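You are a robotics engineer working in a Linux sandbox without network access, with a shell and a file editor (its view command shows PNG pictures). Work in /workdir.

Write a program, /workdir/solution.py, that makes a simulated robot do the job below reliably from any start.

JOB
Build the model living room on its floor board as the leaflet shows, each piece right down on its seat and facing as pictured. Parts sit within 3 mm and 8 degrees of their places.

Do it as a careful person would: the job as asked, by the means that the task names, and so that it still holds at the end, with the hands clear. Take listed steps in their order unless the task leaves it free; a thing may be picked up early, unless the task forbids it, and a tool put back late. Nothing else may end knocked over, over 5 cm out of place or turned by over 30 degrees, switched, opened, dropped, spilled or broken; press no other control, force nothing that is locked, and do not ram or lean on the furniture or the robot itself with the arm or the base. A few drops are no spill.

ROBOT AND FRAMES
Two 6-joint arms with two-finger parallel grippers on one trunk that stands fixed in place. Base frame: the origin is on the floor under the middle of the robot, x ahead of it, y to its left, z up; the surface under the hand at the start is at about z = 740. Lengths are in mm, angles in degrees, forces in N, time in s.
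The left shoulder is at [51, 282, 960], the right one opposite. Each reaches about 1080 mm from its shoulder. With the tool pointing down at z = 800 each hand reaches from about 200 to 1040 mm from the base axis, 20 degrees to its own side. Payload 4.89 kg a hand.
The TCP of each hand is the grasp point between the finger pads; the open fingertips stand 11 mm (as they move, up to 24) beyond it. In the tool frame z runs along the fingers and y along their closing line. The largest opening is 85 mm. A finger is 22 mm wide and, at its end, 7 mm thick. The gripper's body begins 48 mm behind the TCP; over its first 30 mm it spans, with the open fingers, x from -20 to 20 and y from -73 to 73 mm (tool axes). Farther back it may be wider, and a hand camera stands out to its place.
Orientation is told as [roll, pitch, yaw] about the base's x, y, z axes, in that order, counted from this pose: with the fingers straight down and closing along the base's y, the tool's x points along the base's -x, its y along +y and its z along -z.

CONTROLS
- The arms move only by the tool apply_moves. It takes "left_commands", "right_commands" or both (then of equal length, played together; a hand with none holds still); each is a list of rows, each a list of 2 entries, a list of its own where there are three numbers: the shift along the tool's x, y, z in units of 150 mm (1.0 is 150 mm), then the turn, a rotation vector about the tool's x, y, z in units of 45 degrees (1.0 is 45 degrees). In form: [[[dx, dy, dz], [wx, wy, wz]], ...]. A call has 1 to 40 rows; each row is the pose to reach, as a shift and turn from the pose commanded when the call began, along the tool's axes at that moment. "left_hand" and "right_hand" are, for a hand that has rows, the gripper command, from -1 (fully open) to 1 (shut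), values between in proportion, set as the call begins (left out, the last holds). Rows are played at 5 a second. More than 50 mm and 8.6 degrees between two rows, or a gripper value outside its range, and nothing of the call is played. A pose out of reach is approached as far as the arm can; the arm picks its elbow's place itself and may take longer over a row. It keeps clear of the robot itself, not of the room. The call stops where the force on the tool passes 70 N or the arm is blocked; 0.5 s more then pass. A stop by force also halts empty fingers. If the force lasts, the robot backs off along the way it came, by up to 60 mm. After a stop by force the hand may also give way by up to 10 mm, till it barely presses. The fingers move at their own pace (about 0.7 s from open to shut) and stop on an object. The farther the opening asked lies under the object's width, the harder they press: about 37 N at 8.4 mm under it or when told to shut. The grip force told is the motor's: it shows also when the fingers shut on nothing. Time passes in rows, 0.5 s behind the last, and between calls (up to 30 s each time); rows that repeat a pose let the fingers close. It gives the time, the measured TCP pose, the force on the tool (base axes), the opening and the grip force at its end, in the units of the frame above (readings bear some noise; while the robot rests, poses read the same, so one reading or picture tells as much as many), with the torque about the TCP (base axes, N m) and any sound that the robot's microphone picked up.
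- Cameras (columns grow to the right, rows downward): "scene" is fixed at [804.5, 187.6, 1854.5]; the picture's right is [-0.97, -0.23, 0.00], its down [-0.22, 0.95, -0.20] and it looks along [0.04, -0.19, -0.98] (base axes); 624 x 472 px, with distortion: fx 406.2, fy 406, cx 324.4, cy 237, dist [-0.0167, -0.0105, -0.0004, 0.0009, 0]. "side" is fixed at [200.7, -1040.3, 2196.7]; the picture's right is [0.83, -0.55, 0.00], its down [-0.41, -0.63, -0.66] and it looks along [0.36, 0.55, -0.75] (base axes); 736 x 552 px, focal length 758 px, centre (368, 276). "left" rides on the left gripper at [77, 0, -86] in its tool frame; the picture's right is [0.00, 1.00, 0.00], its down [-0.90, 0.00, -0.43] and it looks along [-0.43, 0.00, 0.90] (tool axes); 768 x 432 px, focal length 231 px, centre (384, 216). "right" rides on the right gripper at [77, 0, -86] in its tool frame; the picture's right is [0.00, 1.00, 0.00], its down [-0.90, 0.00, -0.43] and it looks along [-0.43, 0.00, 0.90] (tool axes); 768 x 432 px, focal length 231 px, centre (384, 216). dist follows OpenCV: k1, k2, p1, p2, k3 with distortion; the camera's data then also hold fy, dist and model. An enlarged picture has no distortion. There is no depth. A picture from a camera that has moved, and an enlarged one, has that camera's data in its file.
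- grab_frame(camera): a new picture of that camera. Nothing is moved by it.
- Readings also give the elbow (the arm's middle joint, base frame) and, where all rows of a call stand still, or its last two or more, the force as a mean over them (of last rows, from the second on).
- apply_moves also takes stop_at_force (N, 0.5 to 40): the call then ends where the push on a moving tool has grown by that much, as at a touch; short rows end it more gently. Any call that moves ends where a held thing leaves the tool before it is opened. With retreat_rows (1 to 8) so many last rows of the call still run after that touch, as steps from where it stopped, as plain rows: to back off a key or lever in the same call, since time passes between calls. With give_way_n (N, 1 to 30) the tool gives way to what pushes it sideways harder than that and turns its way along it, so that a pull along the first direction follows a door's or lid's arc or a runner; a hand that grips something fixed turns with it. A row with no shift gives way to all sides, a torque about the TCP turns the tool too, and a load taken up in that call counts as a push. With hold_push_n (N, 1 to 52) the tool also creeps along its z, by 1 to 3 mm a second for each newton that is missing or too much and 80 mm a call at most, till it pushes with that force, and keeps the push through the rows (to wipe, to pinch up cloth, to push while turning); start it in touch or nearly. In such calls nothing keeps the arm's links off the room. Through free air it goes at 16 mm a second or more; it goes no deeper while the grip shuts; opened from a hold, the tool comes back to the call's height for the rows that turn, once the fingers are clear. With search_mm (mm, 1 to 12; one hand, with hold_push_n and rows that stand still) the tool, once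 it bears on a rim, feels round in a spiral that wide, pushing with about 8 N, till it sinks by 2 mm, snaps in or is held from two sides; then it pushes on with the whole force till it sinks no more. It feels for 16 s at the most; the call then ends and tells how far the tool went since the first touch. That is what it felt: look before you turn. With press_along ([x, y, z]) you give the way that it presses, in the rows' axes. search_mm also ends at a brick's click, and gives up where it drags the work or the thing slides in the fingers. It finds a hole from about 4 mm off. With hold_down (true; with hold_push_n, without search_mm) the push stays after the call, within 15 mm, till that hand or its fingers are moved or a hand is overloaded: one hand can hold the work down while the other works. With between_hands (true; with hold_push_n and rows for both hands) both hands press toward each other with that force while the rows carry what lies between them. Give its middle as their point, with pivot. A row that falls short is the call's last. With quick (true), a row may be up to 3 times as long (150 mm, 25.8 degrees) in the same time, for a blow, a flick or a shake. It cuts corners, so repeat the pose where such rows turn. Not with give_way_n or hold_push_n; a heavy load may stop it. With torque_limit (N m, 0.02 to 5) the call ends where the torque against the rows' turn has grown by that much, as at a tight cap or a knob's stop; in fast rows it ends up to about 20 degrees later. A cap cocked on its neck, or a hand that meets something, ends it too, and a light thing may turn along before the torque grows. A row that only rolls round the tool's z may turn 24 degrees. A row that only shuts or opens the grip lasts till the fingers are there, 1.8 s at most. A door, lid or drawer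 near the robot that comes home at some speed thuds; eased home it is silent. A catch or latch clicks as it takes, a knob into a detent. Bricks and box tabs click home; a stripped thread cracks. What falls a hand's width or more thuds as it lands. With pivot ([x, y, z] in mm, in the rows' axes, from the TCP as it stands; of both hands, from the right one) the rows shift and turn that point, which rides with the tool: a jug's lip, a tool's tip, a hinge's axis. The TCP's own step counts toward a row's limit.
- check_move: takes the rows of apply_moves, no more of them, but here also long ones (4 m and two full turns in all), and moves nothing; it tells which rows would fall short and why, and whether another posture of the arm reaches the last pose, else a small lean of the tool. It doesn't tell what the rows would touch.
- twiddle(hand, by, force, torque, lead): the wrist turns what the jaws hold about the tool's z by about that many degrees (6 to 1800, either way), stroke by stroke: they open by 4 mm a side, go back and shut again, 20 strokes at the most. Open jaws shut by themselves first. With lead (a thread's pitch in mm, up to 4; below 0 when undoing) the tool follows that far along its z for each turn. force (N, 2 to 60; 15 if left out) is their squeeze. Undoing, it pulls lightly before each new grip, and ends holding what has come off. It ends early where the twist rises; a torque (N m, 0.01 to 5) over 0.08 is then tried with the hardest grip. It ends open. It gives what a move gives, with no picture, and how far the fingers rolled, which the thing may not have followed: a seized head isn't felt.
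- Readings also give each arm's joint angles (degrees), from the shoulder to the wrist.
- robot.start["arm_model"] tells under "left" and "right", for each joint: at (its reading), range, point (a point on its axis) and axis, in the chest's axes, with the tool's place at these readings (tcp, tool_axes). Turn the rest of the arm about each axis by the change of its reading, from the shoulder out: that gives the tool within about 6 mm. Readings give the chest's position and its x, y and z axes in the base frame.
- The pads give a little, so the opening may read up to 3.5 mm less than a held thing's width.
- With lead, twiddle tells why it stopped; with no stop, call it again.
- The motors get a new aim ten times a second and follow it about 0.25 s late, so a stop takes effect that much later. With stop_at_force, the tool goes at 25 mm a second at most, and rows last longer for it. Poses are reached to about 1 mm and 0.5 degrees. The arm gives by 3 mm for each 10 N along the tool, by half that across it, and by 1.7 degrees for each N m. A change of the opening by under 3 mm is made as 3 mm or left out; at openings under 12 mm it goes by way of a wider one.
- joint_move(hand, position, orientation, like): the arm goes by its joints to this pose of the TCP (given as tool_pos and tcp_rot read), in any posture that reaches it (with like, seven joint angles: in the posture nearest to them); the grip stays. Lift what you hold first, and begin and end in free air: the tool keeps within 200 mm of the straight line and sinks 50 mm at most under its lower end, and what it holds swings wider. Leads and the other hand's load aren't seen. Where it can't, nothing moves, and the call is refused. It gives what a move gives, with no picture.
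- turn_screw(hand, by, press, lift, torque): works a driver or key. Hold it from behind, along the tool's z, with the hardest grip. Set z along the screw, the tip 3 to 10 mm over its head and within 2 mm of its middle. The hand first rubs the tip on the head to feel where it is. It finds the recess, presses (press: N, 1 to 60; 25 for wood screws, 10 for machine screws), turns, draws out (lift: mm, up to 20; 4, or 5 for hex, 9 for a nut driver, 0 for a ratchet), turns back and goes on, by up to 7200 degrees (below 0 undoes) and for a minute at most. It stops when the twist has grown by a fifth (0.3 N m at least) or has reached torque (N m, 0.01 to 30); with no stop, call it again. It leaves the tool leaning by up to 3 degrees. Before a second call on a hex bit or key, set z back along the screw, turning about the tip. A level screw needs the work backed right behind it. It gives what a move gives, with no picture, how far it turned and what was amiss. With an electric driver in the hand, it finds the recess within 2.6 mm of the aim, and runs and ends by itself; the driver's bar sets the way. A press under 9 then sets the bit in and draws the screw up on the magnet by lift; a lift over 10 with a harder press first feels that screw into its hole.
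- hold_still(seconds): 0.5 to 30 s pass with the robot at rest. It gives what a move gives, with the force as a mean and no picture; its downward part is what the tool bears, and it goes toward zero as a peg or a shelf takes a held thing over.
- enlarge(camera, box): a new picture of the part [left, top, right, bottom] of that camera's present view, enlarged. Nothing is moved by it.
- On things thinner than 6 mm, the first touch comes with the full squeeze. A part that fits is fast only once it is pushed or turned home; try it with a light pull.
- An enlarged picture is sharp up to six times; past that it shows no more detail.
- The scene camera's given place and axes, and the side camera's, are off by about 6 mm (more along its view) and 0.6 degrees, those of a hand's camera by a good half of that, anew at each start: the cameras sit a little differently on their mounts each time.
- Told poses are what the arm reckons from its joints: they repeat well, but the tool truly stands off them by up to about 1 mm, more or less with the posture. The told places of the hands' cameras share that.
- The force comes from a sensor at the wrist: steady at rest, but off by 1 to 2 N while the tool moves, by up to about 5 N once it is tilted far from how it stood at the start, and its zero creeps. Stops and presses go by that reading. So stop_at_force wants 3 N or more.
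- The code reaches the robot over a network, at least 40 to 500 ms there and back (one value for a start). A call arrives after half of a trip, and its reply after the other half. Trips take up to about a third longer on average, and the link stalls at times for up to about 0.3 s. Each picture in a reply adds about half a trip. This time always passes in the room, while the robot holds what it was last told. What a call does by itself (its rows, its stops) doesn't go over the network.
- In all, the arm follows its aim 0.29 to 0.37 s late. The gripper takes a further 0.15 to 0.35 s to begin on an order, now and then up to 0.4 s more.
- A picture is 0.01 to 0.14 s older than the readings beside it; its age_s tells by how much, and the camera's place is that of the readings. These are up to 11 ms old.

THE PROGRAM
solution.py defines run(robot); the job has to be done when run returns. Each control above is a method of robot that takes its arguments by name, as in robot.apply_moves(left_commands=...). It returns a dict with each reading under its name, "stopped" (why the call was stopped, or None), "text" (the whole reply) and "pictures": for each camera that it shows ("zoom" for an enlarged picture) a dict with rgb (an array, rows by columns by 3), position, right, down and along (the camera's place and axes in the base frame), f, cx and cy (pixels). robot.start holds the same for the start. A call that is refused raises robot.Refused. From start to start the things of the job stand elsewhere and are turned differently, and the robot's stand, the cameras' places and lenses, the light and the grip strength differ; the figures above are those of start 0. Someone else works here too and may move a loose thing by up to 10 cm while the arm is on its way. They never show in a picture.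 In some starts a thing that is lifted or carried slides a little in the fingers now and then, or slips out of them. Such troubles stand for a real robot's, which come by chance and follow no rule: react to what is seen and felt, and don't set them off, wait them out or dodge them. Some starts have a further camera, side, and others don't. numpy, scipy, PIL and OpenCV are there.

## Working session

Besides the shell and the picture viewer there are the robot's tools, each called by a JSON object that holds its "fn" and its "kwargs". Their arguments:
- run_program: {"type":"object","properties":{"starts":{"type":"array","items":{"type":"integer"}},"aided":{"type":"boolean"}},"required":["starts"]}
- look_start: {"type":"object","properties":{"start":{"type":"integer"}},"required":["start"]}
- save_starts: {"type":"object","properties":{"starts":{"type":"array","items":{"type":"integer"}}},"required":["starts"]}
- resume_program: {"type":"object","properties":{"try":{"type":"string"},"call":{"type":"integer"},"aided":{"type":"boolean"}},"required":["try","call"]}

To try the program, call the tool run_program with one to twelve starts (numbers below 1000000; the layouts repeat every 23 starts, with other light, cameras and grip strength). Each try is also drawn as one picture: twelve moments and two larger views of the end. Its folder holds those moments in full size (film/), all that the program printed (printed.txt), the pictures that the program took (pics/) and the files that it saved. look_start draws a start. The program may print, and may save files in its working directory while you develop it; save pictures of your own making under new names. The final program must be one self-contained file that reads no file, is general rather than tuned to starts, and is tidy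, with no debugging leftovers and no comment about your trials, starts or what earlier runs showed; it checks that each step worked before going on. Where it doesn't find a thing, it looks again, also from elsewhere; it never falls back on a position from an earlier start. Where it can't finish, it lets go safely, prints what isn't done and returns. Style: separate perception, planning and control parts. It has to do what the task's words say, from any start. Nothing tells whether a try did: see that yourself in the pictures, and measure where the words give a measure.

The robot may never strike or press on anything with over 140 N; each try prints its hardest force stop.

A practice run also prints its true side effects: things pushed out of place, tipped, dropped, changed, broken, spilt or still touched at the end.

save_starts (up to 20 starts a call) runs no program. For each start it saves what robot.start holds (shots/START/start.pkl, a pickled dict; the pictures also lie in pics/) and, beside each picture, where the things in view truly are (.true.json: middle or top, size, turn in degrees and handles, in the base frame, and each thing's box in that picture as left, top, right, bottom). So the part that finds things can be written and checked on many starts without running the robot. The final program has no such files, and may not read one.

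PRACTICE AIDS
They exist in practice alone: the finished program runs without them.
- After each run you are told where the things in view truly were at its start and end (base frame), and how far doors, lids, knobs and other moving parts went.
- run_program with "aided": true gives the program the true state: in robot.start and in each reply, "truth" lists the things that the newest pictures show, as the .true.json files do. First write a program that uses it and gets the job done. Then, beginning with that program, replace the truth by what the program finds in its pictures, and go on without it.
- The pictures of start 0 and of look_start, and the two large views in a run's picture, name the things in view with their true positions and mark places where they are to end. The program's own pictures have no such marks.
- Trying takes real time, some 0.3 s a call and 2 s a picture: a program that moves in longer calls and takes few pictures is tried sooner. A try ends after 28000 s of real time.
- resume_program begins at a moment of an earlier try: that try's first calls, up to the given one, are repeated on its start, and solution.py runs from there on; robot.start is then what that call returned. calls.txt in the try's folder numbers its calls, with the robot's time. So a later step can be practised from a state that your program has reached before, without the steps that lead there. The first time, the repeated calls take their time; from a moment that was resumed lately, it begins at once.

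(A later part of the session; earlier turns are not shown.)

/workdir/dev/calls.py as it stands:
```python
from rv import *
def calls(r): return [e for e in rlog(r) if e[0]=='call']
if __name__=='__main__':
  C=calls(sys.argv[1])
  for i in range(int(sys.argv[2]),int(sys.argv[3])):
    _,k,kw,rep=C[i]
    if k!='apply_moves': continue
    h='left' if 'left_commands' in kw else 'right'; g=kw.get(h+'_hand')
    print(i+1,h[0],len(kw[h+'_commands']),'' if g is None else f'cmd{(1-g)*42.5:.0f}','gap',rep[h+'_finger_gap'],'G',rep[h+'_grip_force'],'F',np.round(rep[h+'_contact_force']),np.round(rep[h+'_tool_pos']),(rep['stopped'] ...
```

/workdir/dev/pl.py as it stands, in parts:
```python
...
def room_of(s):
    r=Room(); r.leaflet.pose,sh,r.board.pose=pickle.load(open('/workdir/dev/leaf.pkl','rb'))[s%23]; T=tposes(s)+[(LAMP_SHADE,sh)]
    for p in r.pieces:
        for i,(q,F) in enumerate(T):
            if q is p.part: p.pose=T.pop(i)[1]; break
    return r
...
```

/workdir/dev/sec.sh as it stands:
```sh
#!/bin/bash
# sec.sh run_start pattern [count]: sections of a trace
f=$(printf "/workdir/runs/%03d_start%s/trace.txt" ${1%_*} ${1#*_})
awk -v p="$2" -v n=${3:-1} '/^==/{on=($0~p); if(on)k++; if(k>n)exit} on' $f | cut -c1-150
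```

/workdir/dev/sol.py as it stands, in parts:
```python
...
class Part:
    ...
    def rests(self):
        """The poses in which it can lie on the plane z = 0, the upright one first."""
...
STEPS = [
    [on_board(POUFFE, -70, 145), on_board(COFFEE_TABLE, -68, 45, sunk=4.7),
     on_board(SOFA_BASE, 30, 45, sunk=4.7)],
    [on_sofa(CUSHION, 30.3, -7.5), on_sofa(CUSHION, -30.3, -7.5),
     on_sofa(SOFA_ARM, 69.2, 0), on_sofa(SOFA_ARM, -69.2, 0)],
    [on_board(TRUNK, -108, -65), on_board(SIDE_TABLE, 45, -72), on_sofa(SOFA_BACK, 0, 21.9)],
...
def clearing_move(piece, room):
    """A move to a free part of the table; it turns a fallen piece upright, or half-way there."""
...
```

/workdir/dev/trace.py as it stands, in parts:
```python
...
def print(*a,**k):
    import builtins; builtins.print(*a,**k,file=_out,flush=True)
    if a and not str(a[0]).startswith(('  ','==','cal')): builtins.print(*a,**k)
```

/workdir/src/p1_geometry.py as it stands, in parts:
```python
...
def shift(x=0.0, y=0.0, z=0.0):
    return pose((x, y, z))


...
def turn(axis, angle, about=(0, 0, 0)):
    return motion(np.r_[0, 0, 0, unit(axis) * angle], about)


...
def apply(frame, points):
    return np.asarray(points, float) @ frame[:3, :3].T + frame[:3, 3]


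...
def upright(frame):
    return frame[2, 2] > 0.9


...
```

{"fn": "run_program", "kwargs": {"starts": [27,31,35,49,67,47]}}

```text
start 27: the program ran to its end; ended at 902 s after 526 calls; force stops 0; side effects: none; picture: runs/012_start27/film.png
truly, at the start (base frame, mm): model window wall middle [1027.0, 179.0, 797.0], turned -90.0 degrees; model fireplace wall middle [1115.0, -382.0, 797.0], turned -88.0 degrees; model sofa base middle [657.0, 212.0, 759.0], turned -116.0 degrees; model sofa arm middle [925.0, 353.0, 753.0], turned -62.0 degrees; model seat cushion middle [855.0, 213.0, 746.0], turned -83.0 degrees; model sofa arm middle [778.0, 303.0, 753.0], turned -76.0 degrees; model seat cushion middle [923.0, 184.0, 746.0], turned -91.0 degrees; model sofa back middle [969.0, 205.0, 761.0], turned -92.0 degrees; model coffee table middle [643.0, -227.0, 760.0], turned -126.0 degrees; model sideboard middle [979.0, -356.0, 775.0], turned -84.0 degrees; model armchair middle [642.0, -482.0, 766.0], turned -99.0 degrees; model trunk middle [942.0, -500.0, 755.0], turned -87.0 degrees; model pouffe middle [847.0, -317.0, 755.0], turned -102.0 degrees; model side table middle [819.0, -396.0, 762.0], turned -63.0 degrees; model tree middle [730.0, -443.0, 772.0], turned -129.0 degrees; model lamp stand middle [924.0, -312.0, 788.0], turned -92.0 degrees
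truly, at the end (base frame, mm): model window wall middle [980.0, -6.0, 817.0], turned -90.0 degrees; model fireplace wall middle [977.0, -183.0, 817.0], turned -91.0 degrees; model sofa base middle [895.0, -30.0, 774.0], turned -90.0 degrees; model sofa arm middle [895.0, 39.0, 801.0], turned -90.0 degrees; model seat cushion middle [888.0, 1.0, 794.0], turned -90.0 degrees; model sofa arm middle [895.0, -99.0, 801.0], turned -90.0 degrees; model seat cushion middle [888.0, -60.0, 794.0], turned -90.0 degrees; model sofa back middle [917.0, -30.0, 809.0], turned -90.0 degrees; model coffee table middle [797.0, -30.0, 775.0], turned -90.0 degrees; model sideboard middle [805.0, -232.0, 795.0], turned -180.0 degrees; model armchair middle [830.0, -150.0, 786.0], turned 180.0 degrees; model trunk middle [757.0, -139.0, 775.0], turned -90.0 degrees; model pouffe middle [795.0, 70.0, 775.0], turned -102.0 degrees; model side table middle [910.0, -146.0, 782.0], turned -63.0 degrees; model tree middle [920.0, -225.0, 792.0], turned -15.0 degrees; model lamp stand middle [920.0, 78.0, 808.0], turned -91.0 degrees
tree: it can't be put down as it is held
tree: it isn't where it was
fireplace wall: the fingers didn't shut on it
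fireplace wall: the fingers didn't shut on it
The model is built.
end calls 526 pics 275 t 900.0 real 1075 cpu 203

start 31: the program ran to its end; ended at 850 s after 444 calls; force stops 0; side effects: none; picture: runs/012_start31/film.png
truly, at the start (base frame, mm): model window wall middle [1051.0, 294.0, 797.0], turned -112.0 degrees; model fireplace wall middle [1107.0, -376.0, 797.0], turned -93.0 degrees; model sofa base middle [634.0, 190.0, 759.0], turned -66.0 degrees; model sofa arm middle [774.0, 347.0, 753.0], turned -77.0 degrees; model seat cushion middle [839.0, 198.0, 746.0], turned -72.0 degrees; model sofa arm middle [758.0, 276.0, 753.0], turned -86.0 degrees; model seat cushion middle [922.0, 219.0, 746.0], turned -87.0 degrees; model sofa back middle [910.0, 330.0, 761.0], turned -84.0 degrees; model coffee table middle [699.0, -361.0, 760.0], turned -109.0 degrees; model sideboard middle [987.0, -379.0, 775.0], turned -82.0 degrees; model armchair middle [735.0, -489.0, 766.0], turned -94.0 degrees; model trunk middle [940.0, -506.0, 755.0], turned -108.0 degrees; model pouffe middle [831.0, -330.0, 755.0], turned -92.0 degrees; model side table middle [810.0, -426.0, 762.0], turned -89.0 degrees; model tree middle [835.0, -519.0, 772.0], turned -113.0 degrees; model lamp stand middle [925.0, -295.0, 788.0], turned -96.0 degrees
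truly, at the end (base frame, mm): model window wall middle [980.0, -6.0, 817.0], turned -90.0 degrees; model fireplace wall middle [977.0, -183.0, 817.0], turned -90.0 degrees; model sofa base middle [895.0, -30.0, 774.0], turned -90.0 degrees; model sofa arm middle [896.0, 39.0, 801.0], turned -90.0 degrees; model seat cushion middle [888.0, -60.0, 794.0], turned -90.0 degrees; model sofa arm middle [895.0, -99.0, 801.0], turned -90.0 degrees; model seat cushion middle [888.0, 0.0, 794.0], turned -90.0 degrees; model sofa back middle [917.0, -31.0, 809.0], turned -90.0 degrees; model coffee table middle [797.0, -30.0, 775.0], turned -90.0 degrees; model sideboard middle [805.0, -232.0, 795.0], turned 180.0 degrees; model armchair middle [830.0, -150.0, 786.0], turned 180.0 degrees; model trunk middle [757.0, -140.0, 775.0], turned -90.0 degrees; model pouffe middle [795.0, 70.0, 775.0], turned -92.0 degrees; model side table middle [910.0, -147.0, 782.0], turned -89.0 degrees; model tree middle [920.0, -225.0, 792.0], turned -113.0 degrees; model lamp stand middle [920.0, 78.0, 808.0], turned -92.0 degrees
The model is built.
end calls 444 pics 219 t 846.0 real 937 cpu 135

start 35: the program ran to its end; ended at 1452 s after 825 calls; force stops 0; side effects: none; picture: runs/012_start35/film.png
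truly, at the start (base frame, mm): model window wall middle [1087.0, 255.0, 797.0], turned -65.0 degrees; model fireplace wall middle [1071.0, -405.0, 797.0], turned -103.0 degrees; model sofa base middle [665.0, 242.0, 759.0], turned -110.0 degrees; model sofa arm middle [776.0, 341.0, 753.0], turned -108.0 degrees; model seat cushion middle [844.0, 207.0, 746.0], turned -83.0 degrees; model sofa arm middle [791.0, 290.0, 753.0], turned -80.0 degrees; model seat cushion middle [916.0, 206.0, 746.0], turned -114.0 degrees; model sofa back middle [934.0, 352.0, 761.0], turned -109.0 degrees; model coffee table middle [748.0, -355.0, 760.0], turned -108.0 degrees; model sideboard middle [982.0, -353.0, 775.0], turned -80.0 degrees; model armchair middle [707.0, -497.0, 766.0], turned -80.0 degrees; model trunk middle [944.0, -536.0, 755.0], turned -116.0 degrees; model pouffe middle [842.0, -309.0, 755.0], turned -77.0 degrees; model side table middle [831.0, -402.0, 762.0], turned -100.0 degrees; model tree middle [797.0, -490.0, 772.0], turned -82.0 degrees; model lamp stand middle [905.0, -350.0, 788.0], turned -84.0 degrees
truly, at the end (base frame, mm): model window wall middle [980.0, -6.0, 817.0], turned -90.0 degrees; model fireplace wall middle [977.0, -183.0, 817.0], turned -90.0 degrees; model sofa base middle [895.0, -30.0, 774.0], turned -90.0 degrees; model sofa arm middle [895.0, 40.0, 801.0], turned -90.0 degrees; model seat cushion middle [888.0, 1.0, 794.0], turned -90.0 degrees; model sofa arm middle [895.0, -98.0, 801.0], turned -90.0 degrees; model seat cushion middle [887.0, -60.0, 794.0], turned 90.0 degrees; model sofa back middle [917.0, -30.0, 809.0], turned -90.0 degrees; model coffee table middle [797.0, -30.0, 775.0], turned -90.0 degrees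; model sideboard middle [805.0, -232.0, 795.0], turned 180.0 degrees; model armchair middle [830.0, -150.0, 786.0], turned 180.0 degrees; model trunk middle [757.0, -140.0, 775.0], turned 91.0 degrees; model pouffe middle [795.0, 70.0, 775.0], turned -77.0 degrees; model side table middle [910.0, -147.0, 782.0], turned -100.0 degrees; model tree middle [920.0, -225.0, 792.0], turned -82.0 degrees; model lamp stand middle [920.0, 78.0, 808.0], turned -91.0 degrees
seat cushion: it has been moved
sideboard: stopped in row 7 (right hand): the held thing left the tool; the commanded pose is now the measured one
sideboard: it isn't where it was
sideboard: it isn't where it was
sideboard: it isn't where it was
sideboard: it isn't where it was
sideboard: it isn't where it was
window wall: stopped in row 5 (left hand): the held thing left the tool; the commanded pose is now the measured one
The model is built.
end calls 825 pics 493 t 1447.9 real 1700 cpu 267

start 49: the program ran to its end; ended at 965 s after 501 calls; force stops 0; side effects: none; picture: runs/012_start49/film.png
truly, at the start (base frame, mm): model window wall middle [1035.0, 234.0, 797.0], turned -96.0 degrees; model fireplace wall middle [1034.0, -361.0, 797.0], turned -89.0 degrees; model sofa base middle [700.0, 256.0, 759.0], turned -125.0 degrees; model sofa arm middle [837.0, 337.0, 753.0], turned -101.0 degrees; model seat cushion middle [830.0, 236.0, 746.0], turned -91.0 degrees; model sofa arm middle [888.0, 179.0, 753.0], turned -88.0 degrees; model seat cushion middle [969.0, 152.0, 746.0], turned -94.0 degrees; model sofa back middle [918.0, 316.0, 761.0], turned -105.0 degrees; model coffee table middle [671.0, -285.0, 760.0], turned -73.0 degrees; model sideboard middle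 [963.0, -358.0, 775.0], turned -90.0 degrees; model armchair middle [759.0, -475.0, 766.0], turned -73.0 degrees; model trunk middle [976.0, -459.0, 755.0], turned -122.0 degrees; model pouffe middle [823.0, -310.0, 755.0], turned -102.0 degrees; model side table middle [802.0, -386.0, 762.0], turned -61.0 degrees; model tree middle [836.0, -479.0, 772.0], turned -97.0 degrees; model lamp stand middle [905.0, -305.0, 788.0], turned -115.0 degrees
truly, at the end (base frame, mm): model window wall middle [980.0, -6.0, 817.0], turned -89.0 degrees; model fireplace wall middle [977.0, -183.0, 817.0], turned -90.0 degrees; model sofa base middle [895.0, -30.0, 774.0], turned -90.0 degrees; model sofa arm middle [896.0, 39.0, 801.0], turned -90.0 degrees; model seat cushion middle [888.0, 1.0, 794.0], turned -90.0 degrees; model sofa arm middle [895.0, -98.0, 801.0], turned -90.0 degrees; model seat cushion middle [888.0, -60.0, 794.0], turned -90.0 degrees; model sofa back middle [917.0, -30.0, 809.0], turned -90.0 degrees; model coffee table middle [797.0, -30.0, 775.0], turned -90.0 degrees; model sideboard middle [805.0, -232.0, 795.0], turned 180.0 degrees; model armchair middle [830.0, -150.0, 786.0], turned -180.0 degrees; model trunk middle [757.0, -140.0, 775.0], turned -90.0 degrees; model pouffe middle [795.0, 70.0, 775.0], turned -102.0 degrees; model side table middle [910.0, -147.0, 782.0], turned -51.0 degrees; model tree middle [920.0, -225.0, 792.0], turned -98.0 degrees; model lamp stand middle [920.0, 78.0, 808.0], turned -89.0 degrees
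armchair: stopped in row 17 (right hand): the held thing left the tool; the commanded pose is now the measured one
The model is built.
end calls 501 pics 253 t 960.7 real 1037 cpu 157

start 67: the program ran to its end; ended at 792 s after 435 calls; force stops 0; side effects: none; picture: runs/012_start67/film.png
truly, at the start (base frame, mm): model window wall middle [1120.0, 370.0, 797.0], turned -85.0 degrees; model fireplace wall middle [1085.0, -297.0, 797.0], turned -90.0 degrees; model sofa base middle [670.0, 238.0, 759.0], turned -94.0 degrees; model sofa arm middle [856.0, 344.0, 753.0], turned -116.0 degrees; model seat cushion middle [765.0, 319.0, 746.0], turned -100.0 degrees; model sofa arm middle [783.0, 416.0, 753.0], turned -56.0 degrees; model seat cushion middle [937.0, 325.0, 746.0], turned -102.0 degrees; model sofa back middle [940.0, 456.0, 761.0], turned -77.0 degrees; model coffee table middle [771.0, -272.0, 760.0], turned -86.0 degrees; model sideboard middle [986.0, -276.0, 775.0], turned -83.0 degrees; model armchair middle [648.0, -361.0, 766.0], turned -103.0 degrees; model trunk middle [977.0, -373.0, 755.0], turned -85.0 degrees; model pouffe middle [856.0, -205.0, 755.0], turned -86.0 degrees; model side table middle [839.0, -275.0, 762.0], turned -97.0 degrees; model tree middle [889.0, -403.0, 772.0], turned -110.0 degrees; model lamp stand middle [927.0, -258.0, 788.0], turned -96.0 degrees
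truly, at the end (base frame, mm): model window wall middle [980.0, 94.0, 817.0], turned -90.0 degrees; model fireplace wall middle [976.0, -83.0, 817.0], turned -90.0 degrees; model sofa base middle [895.0, 70.0, 774.0], turned -90.0 degrees; model sofa arm middle [895.0, 1.0, 801.0], turned -90.0 degrees; model seat cushion middle [888.0, 100.0, 794.0], turned -90.0 degrees; model sofa arm middle [895.0, 139.0, 801.0], turned -90.0 degrees; model seat cushion middle [887.0, 39.0, 794.0], turned -90.0 degrees; model sofa back middle [917.0, 70.0, 809.0], turned -90.0 degrees; model coffee table middle [797.0, 70.0, 775.0], turned -90.0 degrees; model sideboard middle [805.0, -132.0, 795.0], turned 180.0 degrees; model armchair middle [830.0, -50.0, 786.0], turned -180.0 degrees; model trunk middle [757.0, -40.0, 775.0], turned -90.0 degrees; model pouffe middle [795.0, 170.0, 775.0], turned -86.0 degrees; model side table middle [910.0, -47.0, 782.0], turned -98.0 degrees; model tree middle [920.0, -125.0, 792.0], turned -110.0 degrees; model lamp stand middle [920.0, 178.0, 808.0], turned -91.0 degrees
The model is built.
end calls 435 pics 219 t 788.1 real 877 cpu 123

start 47: the program ran to its end; ended at 1196 s after 633 calls; force stops 0; side effects: none; picture: runs/012_start47/film.png
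truly, at the start (base frame, mm): model window wall middle [1043.0, 231.0, 797.0], turned -87.0 degrees; model fireplace wall middle [1069.0, -388.0, 797.0], turned -70.0 degrees; model sofa base middle [724.0, 249.0, 759.0], turned -92.0 degrees; model sofa arm middle [852.0, 387.0, 753.0], turned -83.0 degrees; model seat cushion middle [855.0, 183.0, 746.0], turned -115.0 degrees; model sofa arm middle [942.0, 331.0, 753.0], turned -86.0 degrees; model seat cushion middle [925.0, 239.0, 746.0], turned -90.0 degrees; model sofa back middle [986.0, 221.0, 761.0], turned -102.0 degrees; model coffee table middle [660.0, -230.0, 760.0], turned -56.0 degrees; model sideboard middle [976.0, -342.0, 775.0], turned -72.0 degrees; model armchair middle [664.0, -361.0, 766.0], turned -94.0 degrees; model trunk middle [898.0, -525.0, 755.0], turned -97.0 degrees; model pouffe middle [772.0, -342.0, 755.0], turned -78.0 degrees; model side table middle [798.0, -418.0, 762.0], turned -80.0 degrees; model tree middle [964.0, -481.0, 772.0], turned -93.0 degrees; model lamp stand middle [881.0, -311.0, 788.0], turned -87.0 degrees
truly, at the end (base frame, mm): model window wall middle [1084.0, 272.0, 750.0], turned -88.0 degrees; model fireplace wall middle [977.0, -183.0, 817.0], turned -90.0 degrees; model sofa base middle [895.0, -30.0, 774.0], turned -90.0 degrees; model sofa arm middle [895.0, 39.0, 801.0], turned -90.0 degrees; model seat cushion middle [888.0, -60.0, 794.0], turned -90.0 degrees; model sofa arm middle [895.0, -99.0, 801.0], turned -90.0 degrees; model seat cushion middle [887.0, 1.0, 794.0], turned -91.0 degrees; model sofa back middle [916.0, -30.0, 809.0], turned -90.0 degrees; model coffee table middle [797.0, -30.0, 775.0], turned -90.0 degrees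; model sideboard middle [805.0, -232.0, 795.0], turned 180.0 degrees; model armchair middle [830.0, -150.0, 786.0], turned 180.0 degrees; model trunk middle [757.0, -140.0, 775.0], turned -90.0 degrees; model pouffe middle [795.0, 70.0, 775.0], turned -78.0 degrees; model side table middle [910.0, -147.0, 782.0], turned -79.0 degrees; model tree middle [920.0, -225.0, 792.0], turned -93.0 degrees; model lamp stand middle [920.0, 78.0, 808.0], turned -89.0 degrees
sofa back: stopped in row 5 (left hand): the held thing left the tool; the commanded pose is now the measured one
window wall: there is no way to grip it
window wall: there is no way to grip it
window wall: there is no way to grip it
window wall: there is no way to grip it
window wall: there is no way to grip it
window wall: there is no way to grip it
window wall: there is no way to grip it
window wall: there is no way to grip it
window wall: there is no way to grip it
window wall: there is no way to grip it
window wall: there is no way to grip it
window wall: there is no way to grip it
Not in place: window wall.
end calls 633 pics 384 t 1184.5 real 1454 cpu 330
```

```bash
cd /workdir/dev && sh sec.sh 12_47 "sofa back" 1 | head -60; sh sec.sh 12_47 "window" 1 | head -8
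```

```text
== sofa back #0 call 237 t 476 real 605
   near p121 sofa back q0.99 sh1.00 [-1.3  1.0  0.1]
   no plan [986.6 221.1 740.2] [0.0 0.0 1.0]
   near p123 window wall q0.76 sh1.00 [-0.0 -0.3 -0.3]
   near p124 window wall q0.88 sh1.00 [-0.1 -0.2  0.0]
   held p125 s0.82 len402 [ 0.0 -0.0  1.5  0.0  0.6  0.1] gap [(19.9, 30)]
   stop: stopped in row 5 (left hand): the held thing left the tool; the commanded pose is now the measured one
sofa back: stopped in row 5 (left hand): the held thing left the tool; the commanded pose is now the measured one
   search p135 window wall x1 q0.43 [749.5 -66.9 759.8] [-0.0  0.0  1.0]
   near p137 window wall q0.27 sh1.00 [-0.3 -1.6  0.1]
   search p135 window wall x2 q0.64 [1026.8  270.2  750.0] [ 0.0 -1.0 -0.0] q0.54 [1141.3  274.7  750.1] [0.0 1.0 0.0]
   near p139 window wall q0.73 sh1.00 [ 0.1 -0.3  0.0]
== window wall #0 call 424 t 868 real 1009
   near p213 window wall q0.74 sh1.00 [-0.7 -0.0 -0.0]
   no plan [1027.0  270.1  750.0] [ 0.0 -1.0 -0.0]
window wall: there is no way to grip it
```

```bash
cd /workdir/dev && sh sec.sh 12_35 "sideboard" 2 | head -50; sh sec.sh 12_35 "window" 1 | head -20;  sh sec.sh 12_49 "armchair" 1 | head -20
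```

```text
== sideboard #0 call 280 t 560 real 669
   near p148 sideboard q0.92 sh1.00 [ 0.4  0.0 -0.6]
   plan [ 982.0 -351.6]  r w32 o50/43 tilt20 tip[ 6.0  0.0 40.8] skew0 lean0 sl4/60 c3.8
   near p150 sideboard q0.94 sh1.00 [-0.4  0.1  0.1]
   held p151 s0.71 len392 [-3.8 -0.1 11.7  0.1  6.9 -0.1] gap [(32.0, 27)]
   stop: stopped in row 7 (right hand): the held thing left the tool; the commanded pose is now the measured one
sideboard: stopped in row 7 (right hand): the held thing left the tool; the commanded pose is now the measured one
   search p161 sideboard x1 q0.38 [ 911.4 -318.1  740.1] [-0.0 -0.0  1.0]
   near p163 sideboard q0.45 sh1.00 [-0.2  6.0 -0.9]
   search p161 sideboard x2 q0.79 [ 895.8 -311.3  756.0] [-0.0  1.0  0.0]
   near p165 sideboard q0.94 sh1.00 [-0.3  0.2 -0.2]
== sideboard #1 call 345 t 661 real 768
   near p185 sideboard q0.94 sh1.00 [ 0.6 -0.4 -0.1]
   plan [ 895.4 -311.1] VIA [ 731.8 -373.6] r w70 o82/81 tilt90 tip[21.0  1.5 34.8] skew0 lean90 sl24/385 c3.8
   near p187 sideboard q0.90 sh1.00 [ 0.2  0.0 -0.0]
   held p188 s0.96 len302 [-0.1  0.1  0.8 -0.3 -0.1 -0.2] gap [(70.1, 27)]
   held p189 s0.96 len302 [-0.1  0.0  0.7  0.1 -2.3  0.1] gap [(70.1, 27)]
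   held p190 s0.93 len302 [-0.0 -0.1 -0.0  0.1 -0.0  0.0] gap [(70.1, 27)]
   board s0.52 len582 [ 0.2 -0.4  0.8]
   lower 0.7 off [ 0.4 -0.2  0.7  0.1 -0.2 -0.0] F [ 2.9 -1.4 -0.2]
   near p192 sideboard q0.37 sh1.00 [-0.2  0.7  0.5]
sideboard: it isn't where it was
   search p202 sideboard x1 q0.45 [ 702.3 -429.0  740.1] [-0.0  0.0  1.0] q0.38 [ 717.0 -401.4  740.1] [-0.0 -0.0  1.0]
   near p204 sideboard q0.14 sh1.00 [ 2.4  9.1 -1.2]
   near p206 sideboard q0.21 sh1.00 [-5.0 16.5 -1.3]
   search p202 sideboard x2 q0.27 [ 695.8 -408.1  756.0] [-0.0  1.0  0.0]
   near p208 sideboard q0.16 sh1.00 [-4.7 -3.9 -0.4]
   search p218 sideboard x1 q0.48 [ 723.3 -391.8  740.1] [ 0.0 -0.0  1.0] q0.45 [ 725.8 -388.2  740.1] [ 0.0 -0.0  1.0]
   near p220 sideboard q0.15 sh1.00 [ 4.7 -1.4  2.5]
   near p222 sideboard q0.15 sh1.00 [ 2.2 -5.6  2.6]
   near p224 sideboard q0.13 sh1.00 [ 5.7 -8.0  0.2]
   search p218 sideboard x2
   search p225 sideboard x1
   search p225 sideboard x2
   search p226 sideboard x1 q0.70 [ 700.1 -420.7  740.1] [ 0.0 -0.0  1.0] q0.63 [ 696.4 -487.1  740.1] [ 0.0 -0.0  1.0]
== window wall #0 call 703 t 1223 real 1377
   near p424 window wall q0.72 sh1.00 [-0.0 -0.8  0.1]
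   plan [1086.6  256.5]  l w20 o38/31 tilt50 tip[-84.0   0.0  90.3] skew0 lean3 sl14/10 c7.3
   near p426 window wall q0.87 sh1.00 [ 0.4 -0.6 -0.0]
   held p427 s0.93 len225 [-0.0 -0.0 -0.1 -0.1  0.3  0.1] gap [(19.8, 27)]
   stop: stopped in row 5 (left hand): the held thing left the tool; the commanded pose is now the measured one
window wall: stopped in row 5 (left hand): the held thing left the tool; the commanded pose is now the measured one
   search p437 window wall x1 q0.85 [1082.9  260.8  739.9] [0.0 0.0 1.0] q0.58 [1082.8  260.8  740.0] [-0.0 -0.0  1.0]
== armchair #0 call 325 t 650 real 731
   near p165 armchair q0.84 sh1.00 [-0.0 -0.9  0.5]
   plan [ 758.2 -474.8]  r w56 o74/67 tilt0 tip[ 0.0  3.0 35.2] skew0 lean0 sl222/106 c1.9
   near p167 armchair q0.83 sh1.00 [0.5 0.0 0.1]
   held p168 s0.83 len544 [ 0.5 -0.1  0.0  0.1 -0.0 -0.3] gap [(55.8, 26)]
   stop: stopped in row 17 (right hand): the held thing left the tool; the commanded pose is now the measured one
armchair: stopped in row 17 (right hand): the held thing left the tool; the commanded pose is now the measured one
   search p178 armchair x1 q0.40 [ 840.8 -447.2  740.7] [-0.0  0.0  1.0] q0.40 [ 840.8 -447.2  740.7] [-0.0  0.0  1.0]
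   near p179 lamp shade q0.51 sh1.00 [-1.1 -0.2  0.0]
   near p180 armchair q0.48 sh1.00 [-0.0  0.9  0.2]
   near p181 lamp shade q0.41 sh1.00 [-0.9 -0.2 -0.0]
   near p182 armchair q0.51 sh1.00 [-0.1  1.0  0.2]
   search p178 armchair x5 q0.91 [ 818.8 -462.5  767.0] [-0.0  1.0 -0.0] q0.79 [ 862.0 -433.2  767.0] [0.0 1.0 0.0]
   near p183 lamp shade q0.40 sh1.00 [-1.0 -0.5 -0.0]
   near p184 armchair q0.98 sh1.00 [-0.7  0.6  0.1]
```

```bash
cd /workdir/dev && cat > slips.py <<'EOF'
from calls import *
for r in sys.argv[1:]:
  C=calls(r)
  for i,(_,k,kw,rep) in enumerate(C):
    if rep['stopped'] and 'left the tool' in rep['stopped']:
      print('##',r)
      idx=[j for j in range(max(0,i-8),i+2) if C[j][1]=='apply_moves'][-4:]
      for j in idx:
        _,k,kw,rep=C[j]; h='left' if 'left_commands' in kw else 'right'; g=kw.get(h+'_hand')
        print(j+1,h[0],f"t{rep['time_s']:.1f}",len(kw[h+'_commands']),'' if g is None else f'cmd{(1-g)*42.5:.0f}','gap',rep[h+'_finger_gap'],'G',rep[h+'_grip_force'],'F',np.round(rep[h+'_contact_force'],1),np.round(rep[h+'_tool_pos']),(rep['stopped'] or '')[:20],[l for l in rep['text'].split('\n') if 'heard' in l])
EOF
python3 slips.py 12_47 12_35 12_49; python3 rv.py 12_35:151 192 12_47:125 139
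```

```text
## 12_47
250 l t516.1 3 cmd0 gap 19.9 G 29.5 F [-1.3 -0.1  0. ] [1012.  241.  850.]  []
251 l t517.7 3  gap 19.9 G 29.6 F [-0.9 -0.4 -2.2] [1011.  241.  869.]  []
253 l t520.4 13  gap 0.0 G 24.1 F [ 0.1  0.1 -0.8] [954. 264. 925.] stopped in row 5 (le []
254 l t522.3 5  gap 0.0 G 23.4 F [-0.9  0.3  0. ] [954. 264. 965.]  []
## 12_35
288 r t579.9 3 cmd0 gap 32.0 G 27.3 F [ 0.4 -0.3 -0.9] [ 981. -350.  803.]  []
289 r t581.5 3  gap 32.0 G 27.1 F [ 0.1 -0.5 -1.4] [ 982. -350.  821.]  []
291 r t584.4 17  gap 0.0 G 19.4 F [ 0.3 -1.  -0.8] [ 922. -306.  865.] stopped in row 7 (ri []
292 r t586.3 5  gap 0.0 G 19.8 F [-0.3 -0.8 -1.6] [ 922. -306.  905.]  []
## 12_35
712 l t1247.3 3 cmd0 gap 19.8 G 26.3 F [-0.1 -0.4  0.5] [1044.  349.  846.]  []
713 l t1248.8 3  gap 19.8 G 27.3 F [-0.5 -0.7 -1.7] [1044.  349.  864.]  []
715 l t1251.2 17  gap 0.0 G 21.5 F [-0.1 -0.5  0.1] [1032.  348.  984.] stopped in row 5 (le []
716 l t1253.3 6  gap 0.0 G 21.9 F [ 0.4 -0.8 -0.1] [1030.  348. 1024.]  []
## 12_49
333 r t664.2 3 cmd0 gap 55.8 G 26.2 F [0.2 0.3 0.3] [ 763. -475.  796.]  []
334 r t665.8 3  gap 55.8 G 25.7 F [ 0.2  0.1 -0.9] [ 763. -475.  813.]  []
336 r t670.8 22  gap 13.3 G 1.5 F [0.3 0.  0.1] [ 831. -190.  909.] stopped in row 17 (r []
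337 r t672.7 5  gap 0.0 G 18.9 F [ 0.4  0.4 -0.2] [ 831. -190.  949.]  []
```

View /workdir/tmp/a.png

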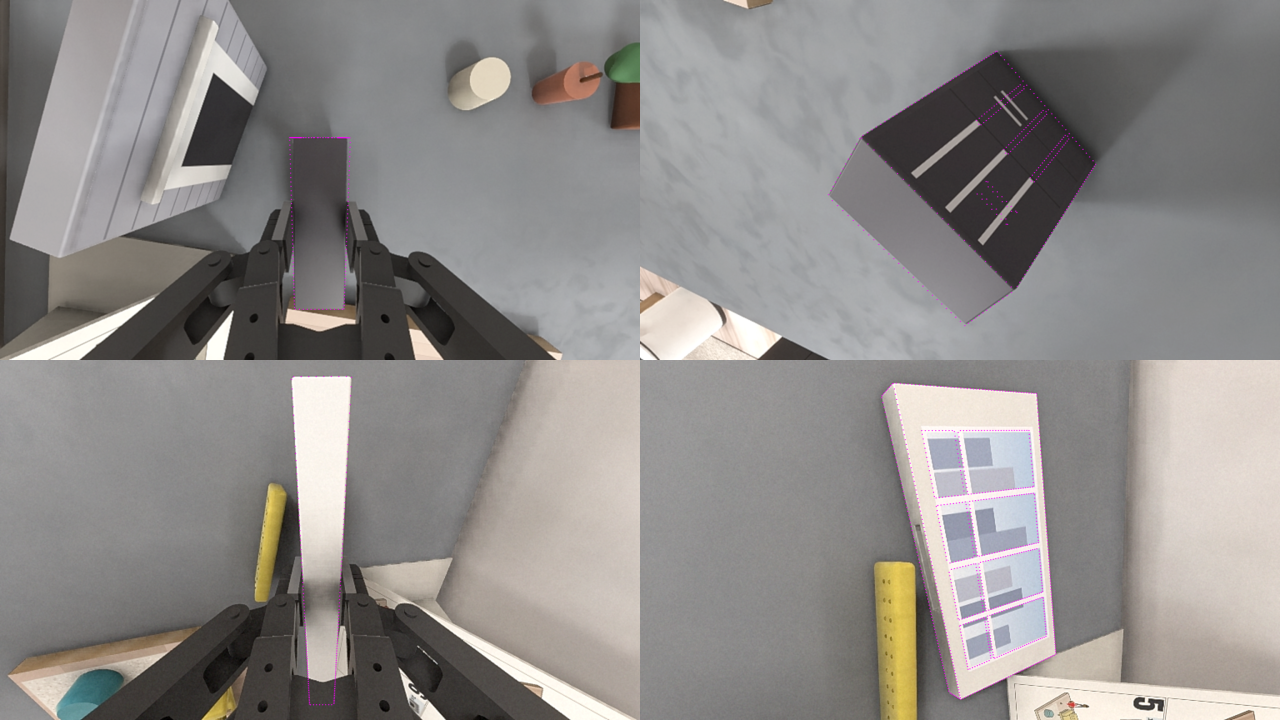

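```bash
cd /workdir/dev && sh sec.sh 12_27 "tree" 2 | head -16; sh sec.sh 12_27 "fireplace" 3 | head -32; python3 rv.py 12_35:185 12_49:183 >/dev/null; python3 - <<'EOF'
import cv2,numpy as np
a=cv2.imread('/workdir/tmp/a.png'); ims=[cv2.resize(cv2.imread(f'/workdir/shots/{s}/pics/000_scene.png'),(426,322)) for s in (1,5,9,14,18,21)]
m=np.vstack([np.hstack(ims[:3]),np.hstack(ims[3:])]); cv2.imwrite('/workdir/tmp/b.png',np.vstack([a[:,:1278],m]))
EOF
```

```text
== tree #0 call 302 t 533 real 680
   near p152 tree q0.82 sh1.00 [0.4 0.2 0.0]
   plan [ 729.6 -443.0]  r w28 o46/39 tilt0 tip[ 0.0  0.0 13.5] skew0 lean0 sl257/42 c0.1
   near p154 tree q0.88 sh1.00 [-0.2 -0.1  0.0]
   held p155 s0.76 len125 [ 0.0 -0.1  0.2 -0.3 -0.3 -0.0] gap [(27.3, 30)]
   held p156 s0.86 len109 [-16.1  -0.8   3.5   0.9 -25.5   1.1] gap [(27.3, 30)]
   held p157 s0.83 len104 [ 0.3 -0.2  0.1  0.8 -0.9  1.0] gap [(27.3, 30)]
   board s0.79 len705 [-0.1 -0.0 -0.1]
tree: it can't be put down as it is held
   lower -8.8 off [ 0.7 -0.2 -8.8  0.0 -0.2 -0.1] F [1.8 0.5 1.3]
   near p167 tree q0.34 sh1.00 [-4.5 -1.6 -0.0]
== tree #1 call 349 t 598 real 745
   near p178 tree q0.28 sh1.00 [-2.5  0.3 -0.0]
tree: it isn't where it was
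   search p188 tree x1 q0.40 [ 803.1 -391.9  740.1] [ 0.0 -0.0  1.0]
   near p190 tree q0.22 sh1.00 [-0.5 -0.5  0.0]
== fireplace wall #0 call 387 t 646 real 794
   near p203 fireplace wall q0.94 sh1.00 [ 0.2 -0.3  0.0]
   plan [1119.0 -382.2] VIA [ 774.7 -524.3] r w20 o49/31 tilt0 tip[-60.0   0.0  96.3] skew38 lean0 sl6/197 c4.7
   near p205 fireplace wall q0.82 sh0.79 [ 0.1 -0.2  0.1]
fireplace wall: the fingers didn't shut on it
   search p215 fireplace wall x1 q0.79 [1118.8 -381.8  740.1] [0.0 0.0 1.0] q0.35 [1117.7 -360.0  740.1] [ 0.0 -0.0  1.0]
== fireplace wall #1 call 449 t 755 real 904
   near p235 fireplace wall q0.93 sh1.00 [ 0.1 -0.0  0.0]
   plan [1118.9 -381.9] VIA [ 864.7 -404.3] r w20 o49/31 tilt0 tip[-60.0   0.0  96.3] skew38 lean0 sl6/105 c4.7
   near p237 fireplace wall q0.94 sh0.99 [0.2 0.1 0.0]
fireplace wall: the fingers didn't shut on it
   search p247 fireplace wall x1 q0.78 [1118.8 -381.8  740.1] [0.0 0.0 1.0] q0.35 [1117.7 -360.0  740.1] [ 0.0 -0.0  1.0]
== fireplace wall #2 call 474 t 792 real 960
   near p249 fireplace wall q0.95 sh1.00 [0.4 0.1 0.1]
   plan [1119.2 -381.7] VIA [ 864.7 -404.3] r w20 o49/31 tilt0 tip[-60.0   0.0  96.3] skew38 lean0 sl6/105 c6.7
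   near p251 fireplace wall q0.84 sh0.79 [-0.2 -0.8  0.0]
   held p252 s0.84 len410 [ 0.9  0.0 -0.4 -0.5 -0.0  0.7] gap [(20.1, 31)]
   held p253 s0.84 len410 [ 0.3 -0.1 -0.3 -0.0 -0.2  0.1] gap [(20.1, 31)]
   held p254 s0.83 len405 [ 0.4  0.3 -0.4 -0.1 -0.1 -0.1] gap [(20.1, 31)]
   board s0.61 len638 [ 0.0  0.5 -0.1]
   lower 1.3 off [0.3 0.0 1.3 0.1 0.1 0.1] F [ 0.6 -0.1  0.4]
   near p256 fireplace wall q0.96 sh1.00 [ 0.7 -0.6  0.4]
   plan [ 865.4 -405.0]  r w20 o38/31 tilt40 tip[-8.0  0.0 99.3] skew0 lean3 sl95/13 c3.9
   near p258 fireplace wall q0.96 sh1.00 [-0.6  0.2  0.0]
   held p259 s0.86 len220 [-0.0 -0.2 -0.0  0.9  0.9  0.5] gap [(20.1, 31)]
   held p260 s0.83 len218 [-0.2  0.1 -0.5  0.5 -0.1  0.3] gap [(20.1, 30)]
   held p261 s0.86 len215 [ 0.1  0.0 -0.2 -0.2 -0.2 -0.0] gap [(20.1, 30)]
   board s0.75 len972 [-0.2 -0.4 -0.3]
   held p262 s0.88 len215 [-0.3 -0.1 -0.0  0.0  0.5  0.1] gap [(20.1, 31)]
   held p263 s0.85 len218 [-0.2 -0.0  0.2 -0.3  0.3 -0.0] gap [(20.1, 31)]
   board s0.85 len898 [-0.5 -0.2 -0.2]
   lower 6.0 off [-0.1  0.5  6.0  0.5  0.0 -0.2] F [-0.8 -0.4 -0.8]
```

View /workdir/tmp/b.png

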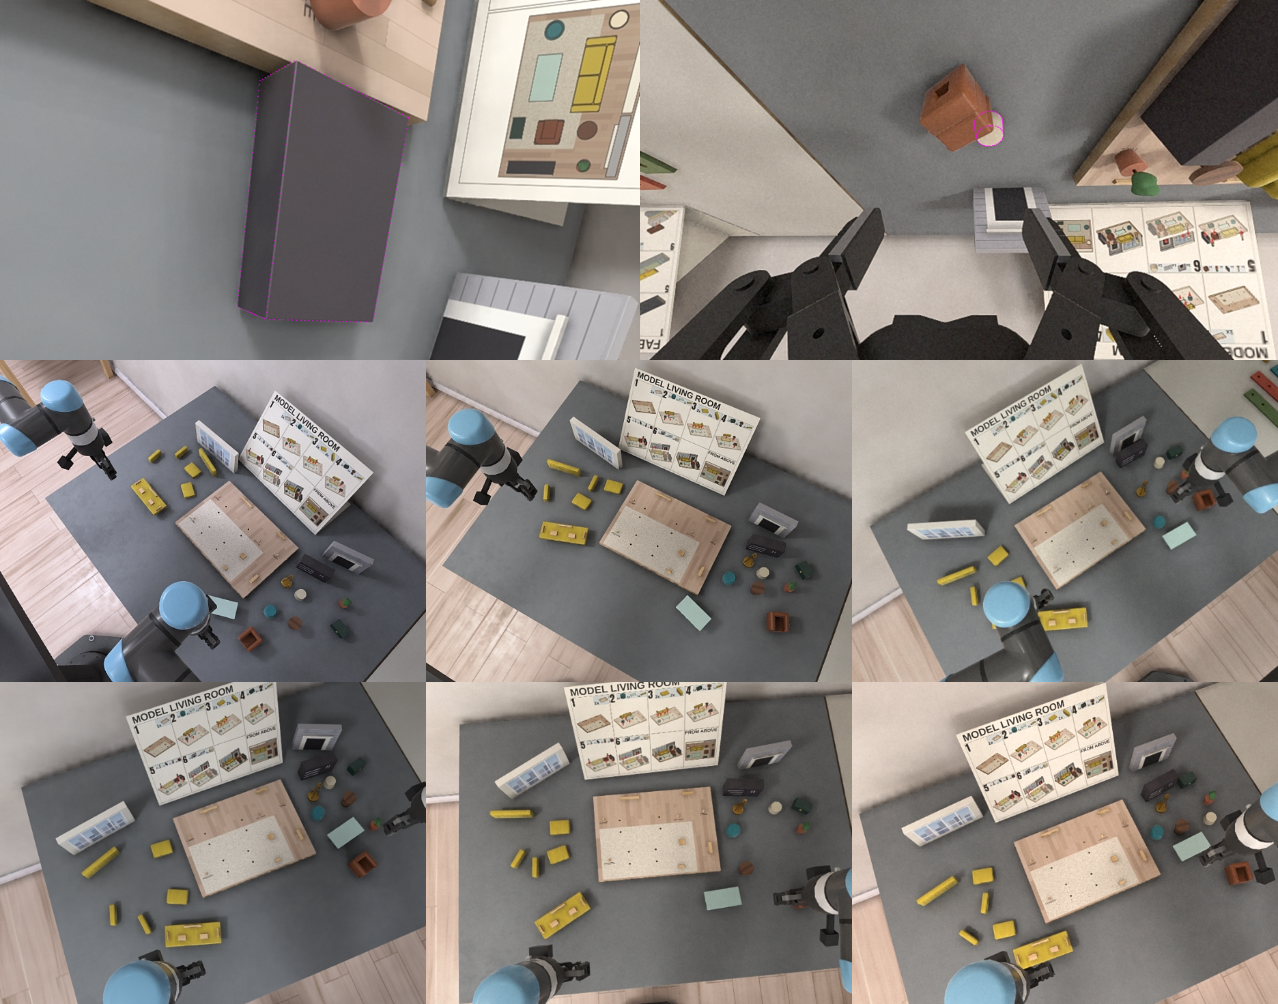

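```bash
cd /workdir/dev && python3 calls.py 12_27 390 404; python3 calls.py 12_27 480 487; python3 rv.py 12_27:155 157 167 178
```

```text
391 r 4 cmd49 gap 49.2 G 0.0 F [-1. -1. -1.] [1085. -324.  882.] 
394 r 8  gap 49.2 G 0.3 F [-0. -2. -1.] [1103. -322.  859.] 
395 r 3 cmd36 gap 36.3 G 0.0 F [ 0. -2. -1.] [1103. -322.  859.] 
396 r 15  gap 36.3 G 0.6 F [-1. -1.  1.] [1077. -324.  866.] : the force on the tool change
397 r 3 cmd36 gap 36.3 G 0.0 F [-1. -1.  1.] [1077. -324.  866.] 
398 r 11  gap 36.9 G 2.2 F [-1. -1.  4.] [1104. -322.  860.] 
399 r 3 cmd49 gap 49.5 G 0.0 F [-1. -1. -1.] [1104. -322.  860.] 
400 r 3  gap 49.5 G 0.2 F [-0. -1. -1.] [1085. -324.  879.] 
401 r 5  gap 49.5 G 0.0 F [-0. -1. -2.] [1085. -324.  919.] 
402 r 20 cmd85 gap 85.2 G 0.1 F [ 1. -0.  0.] [ 421. -476. 1056.] 
481 r 8  gap 49.2 G 0.0 F [-0. -1. -2.] [1103. -322.  859.] 
482 r 3 cmd36 gap 36.3 G 0.0 F [-0. -1. -1.] [1103. -322.  859.] 
483 r 15  gap 36.3 G 0.1 F [-0. -1. -1.] [1062. -325.  854.] 
484 r 3 cmd0 gap 20.1 G 31.1 F [-0. -1. -0.] [1062. -325.  854.] 
485 r 3  gap 20.1 G 31.1 F [ 0. -0. -2.] [1062. -324.  872.] 
487 r 9  gap 20.1 G 30.6 F [ 1.  0. -0.] [ 865. -345.  880.] 
```

View /workdir/tmp/a.png

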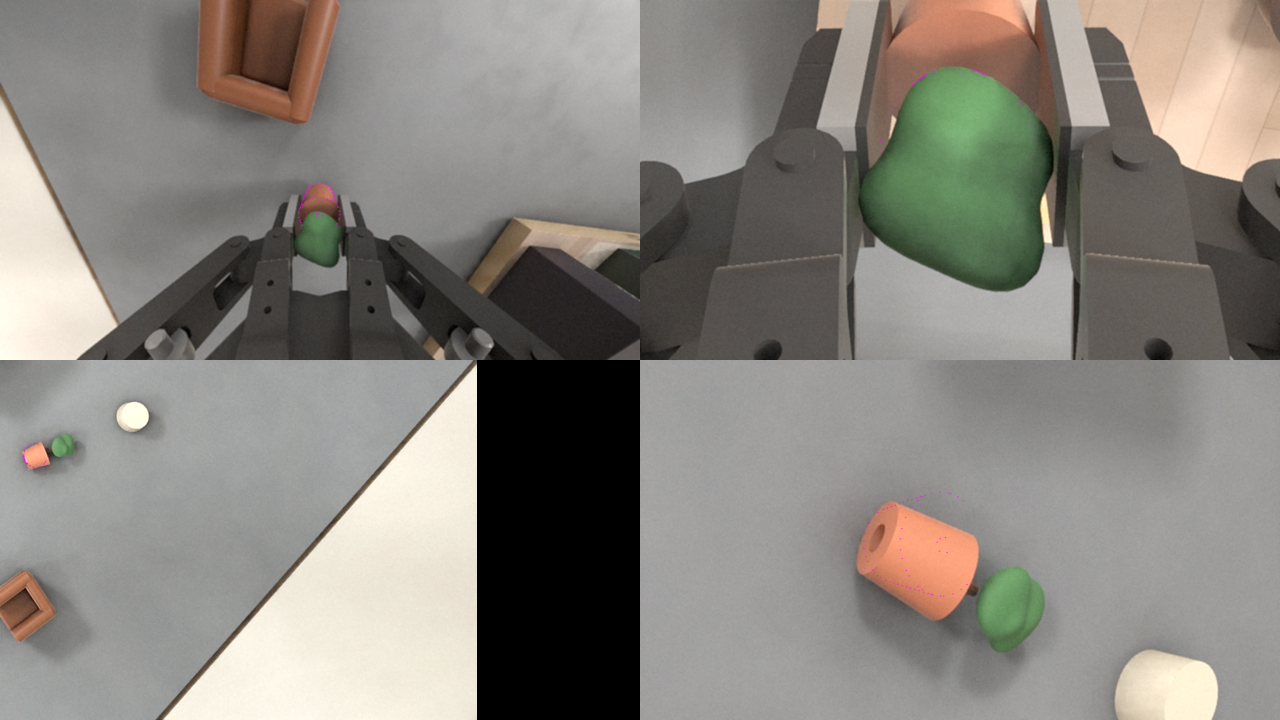

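```bash
cd /workdir/dev && cat > fall.py <<'EOF'
from pl import *
names=sys.argv[1:]
for seat in {s.part:s for s in sum(STEPS,[])}.values():
    part=seat.part
    if names and not any(n in part.name for n in names): continue
    for rest in part.rests()[1:]:
        out=f'{part.name} up{rest[2,:3].round(1)} h{apply(rest,part.balance)[2]:.0f}:'; t=time.time()
        for yaw in (20,110,200,290):
            r=room_of(2)
            for q in r.pieces: q.pose=None
            p=next(q for q in r.pieces if q.part is part); p.pose=shift(880,280,740)@turn(Z,yaw)@rest; seq=''
            for k in range(4):
                m=clearing_move(p,r)
                if m is None: seq+='X'; break
                seq+=f'w{m.width:.0f}c{m.cost:.0f} '; p.pose=m.target
                if upright(p.pose): break
            out+=' | '+seq.strip()
        print(out,f'{time.time()-t:.0f}s',flush=True)
EOF
(timeout 560 python3 fall.py pouffe coffee sofa cushion > ../tmp/f1.txt 2>&1 &) ; timeout 560 python3 fall.py trunk side lamp tree armchair wall; cat ../tmp/f1.txt
```

```text
trunk up[1. 0. 0.] h25: | w30c2 | w30c3 | w30c3 w50c5 | w30c2 14s
trunk up[0. 1. 0.] h15: | w50c3 | w30c2 w30c2 | w50c2 | w50c2 6s
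trunk up[ 0. -1.  0.] h15: | w50c2 | w50c2 | w50c3 | w50c0 w50c7 9s
trunk up[-1.  0.  0.] h25: | w30c2 w50c2 | w30c2 | w30c2 | w30c3 8s
trunk up[-0.  0. -1.] h15: | w30c2 w30c3 | w30c3 w30c3 | w50c3 w50c2 | w50c2 w50c2 21s
side table up[1.  0.1 0.2] h18: | w40c2 | w40c2 | w40c2 | w40c2 2s
side table up[-0.  0. -1.] h18: | X | X | X | X 30s
lamp stand up[ 1.   0.1 -0.1] h15: | X | X | X | X 53s
lamp stand up[-0.  0. -1.] h73: | X | X | X | X 48s
sideboard up[1. 0. 0.] h54: | w32c2 | w32c3 | w32c8 | w32c2 6s
sideboard up[0. 1. 0.] h16: | w70c3 w32c2 | w70c2 w32c2 | w70c2 w32c2 | w70c2 w32c2 10s
sideboard up[ 0. -1.  0.] h16: | w70c2 w32c2 | w70c2 w32c3 | w70c3 w32c2 | w70c2 w32c2 21s
sideboard up[-1.  0.  0.] h54: | w32c8 | w32c2 | w32c2 | w32c3 3s
sideboard up[-0.  0. -1.] h35: | w32c2 w32c2 | w32c3 w32c2 | w32c3 w32c4 | w32c2 w32c2 22s
tree up[0.9 0.5 0.1] h14: | w28c4 | w28c5 | w28c4 | w28c4 2s
tree up[-0.  0. -1.] h37: | w28c4 w28c4 | w28c4 w28c4 | X | w28c4 w28c4 6s
armchair up[1. 0. 0.] h27: | X | X | X | X 9s
armchair up[-1.  0.  0.] h27: | X | X | X | X 8s
armchair up[ 0. -1.  0.] h24: | w56c2 | w56c2 | w56c3 | w56c7 1s
armchair up[0. 1. 0.] h30: | w56c2 | w56c9 | w56c2 | w56c2 1s
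armchair up[-0.  0. -1.] h28: | X | X | X | X 45s
fireplace wall up[0.  1.  0.1] h14: | X | X | X | X 11s
fireplace wall up[1. 0. 0.] h66: | w20c2 | w20c4 | w20c5 | w20c2 2s
fireplace wall up[ 0. -1.  0.] h10: | X | X | X | X 9s
fireplace wall up[-1.  0.  0.] h66: | w20c4 | w20c2 | w20c2 | w20c4 2s
fireplace wall up[-0.  0. -1.] h57: | w20c2 w20c2 | w20c3 w20c3 | w20c4 w20c4 | w20c2 w20c2 12s
window wall up[1. 0. 0.] h106: | w20c2 | w20c5 | w20c0 w20c2 | w20c2 10s
window wall up[0. 1. 0.] h10: | X | X | X | X 14s
window wall up[ 0. -1.  0.] h10: | X | X | X | X 18s
window wall up[-1.  0.  0.] h106: | w20c0 w20c2 | w20c2 | w20c2 | w20c5 12s
window wall up[-0.  0. -1.] h57: | w20c2 w20c5 | w20c3 w20c2 | w20c2 w20c5 | w20c2 w20c2 21s
lamp shade up[ 1.   0.1 -0.1] h17: | w35c4 | w35c6 | w35c1 w35c4 | w35c4 9s
lamp shade up[-0.  0. -1.] h12: | w35c4 w35c4 | w35c4 w35c4 | w35c7 w35c4 | w35c4 w35c4 18s
pouffe up[ 1.   0.1 -0. ] h20: | w40c3 | w40c5 | w40c6 | w40c3 5s
pouffe up[ 0.8  0.1 -0.6] h22: | w40c1 w40c3 | w40c1 w40c14 | w40c1 w40c14 | w40c1 w40c3 12s
pouffe up[-0.  0. -1.] h15: | w40c3 w40c3 | w40c3 w40c3 | X | w40c3 w40c14 29s
coffee table up[1.  0.  0.2] h49: | w52c2 | w52c2 | w52c3 | w52c2 2s
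coffee table up[0.  1.  0.2] h26: | X | X | X | X 6s
coffee table up[-0.  0. -1.] h5: | X | X | X | X 35s
sofa base up[0.  0.9 0.4] h28: | X | X | X | X 9s
sofa base up[ 0.  -0.9  0.4] h28: | X | X | X | X 8s
sofa base up[1. 0. 0.] h77: | w58c2 | w58c4 | w58c0 w58c2 | w58c2 5s
sofa base up[0. 1. 0.] h29: | X | X | X | X 8s
sofa base up[ 0. -1.  0.] h29: | X | X | X | X 8s
sofa base up[-1.  0.  0.] h77: | w58c0 w58c2 | w58c2 | w58c2 | w58c4 5s
sofa base up[-0.  0. -1.] h11: | w58c4 w58c5 | w58c4 w58c2 | w58c4 w58c5 | w58c4 w58c2 10s
seat cushion up[1. 0. 0.] h30: | X | X | X | X 70s
seat cushion up[0. 1. 0.] h21: | X | X | X | X 74s
seat cushion up[-0.  0. -1.] h6: | X | X | X | X 66s
sofa arm up[1. 0. 0.] h8: | w58c6 | w58c6 | w26c5 w15c6 | w58c6 9s
sofa arm up[0. 1. 0.] h29: | w15c3 | w26c5 w58c6 | w15c3 | w15c3 6s
sofa arm up[-0.  0. -1.] h13: | w15c3 w15c3 | w15c3 w15c3 | w15c3 w15c3 | w15c5 w15c3 19s
sofa back up[1. 0. 0.] h60: | w14c2 | w14c4 | w14c0 w14c2 | w14c2 15s
```

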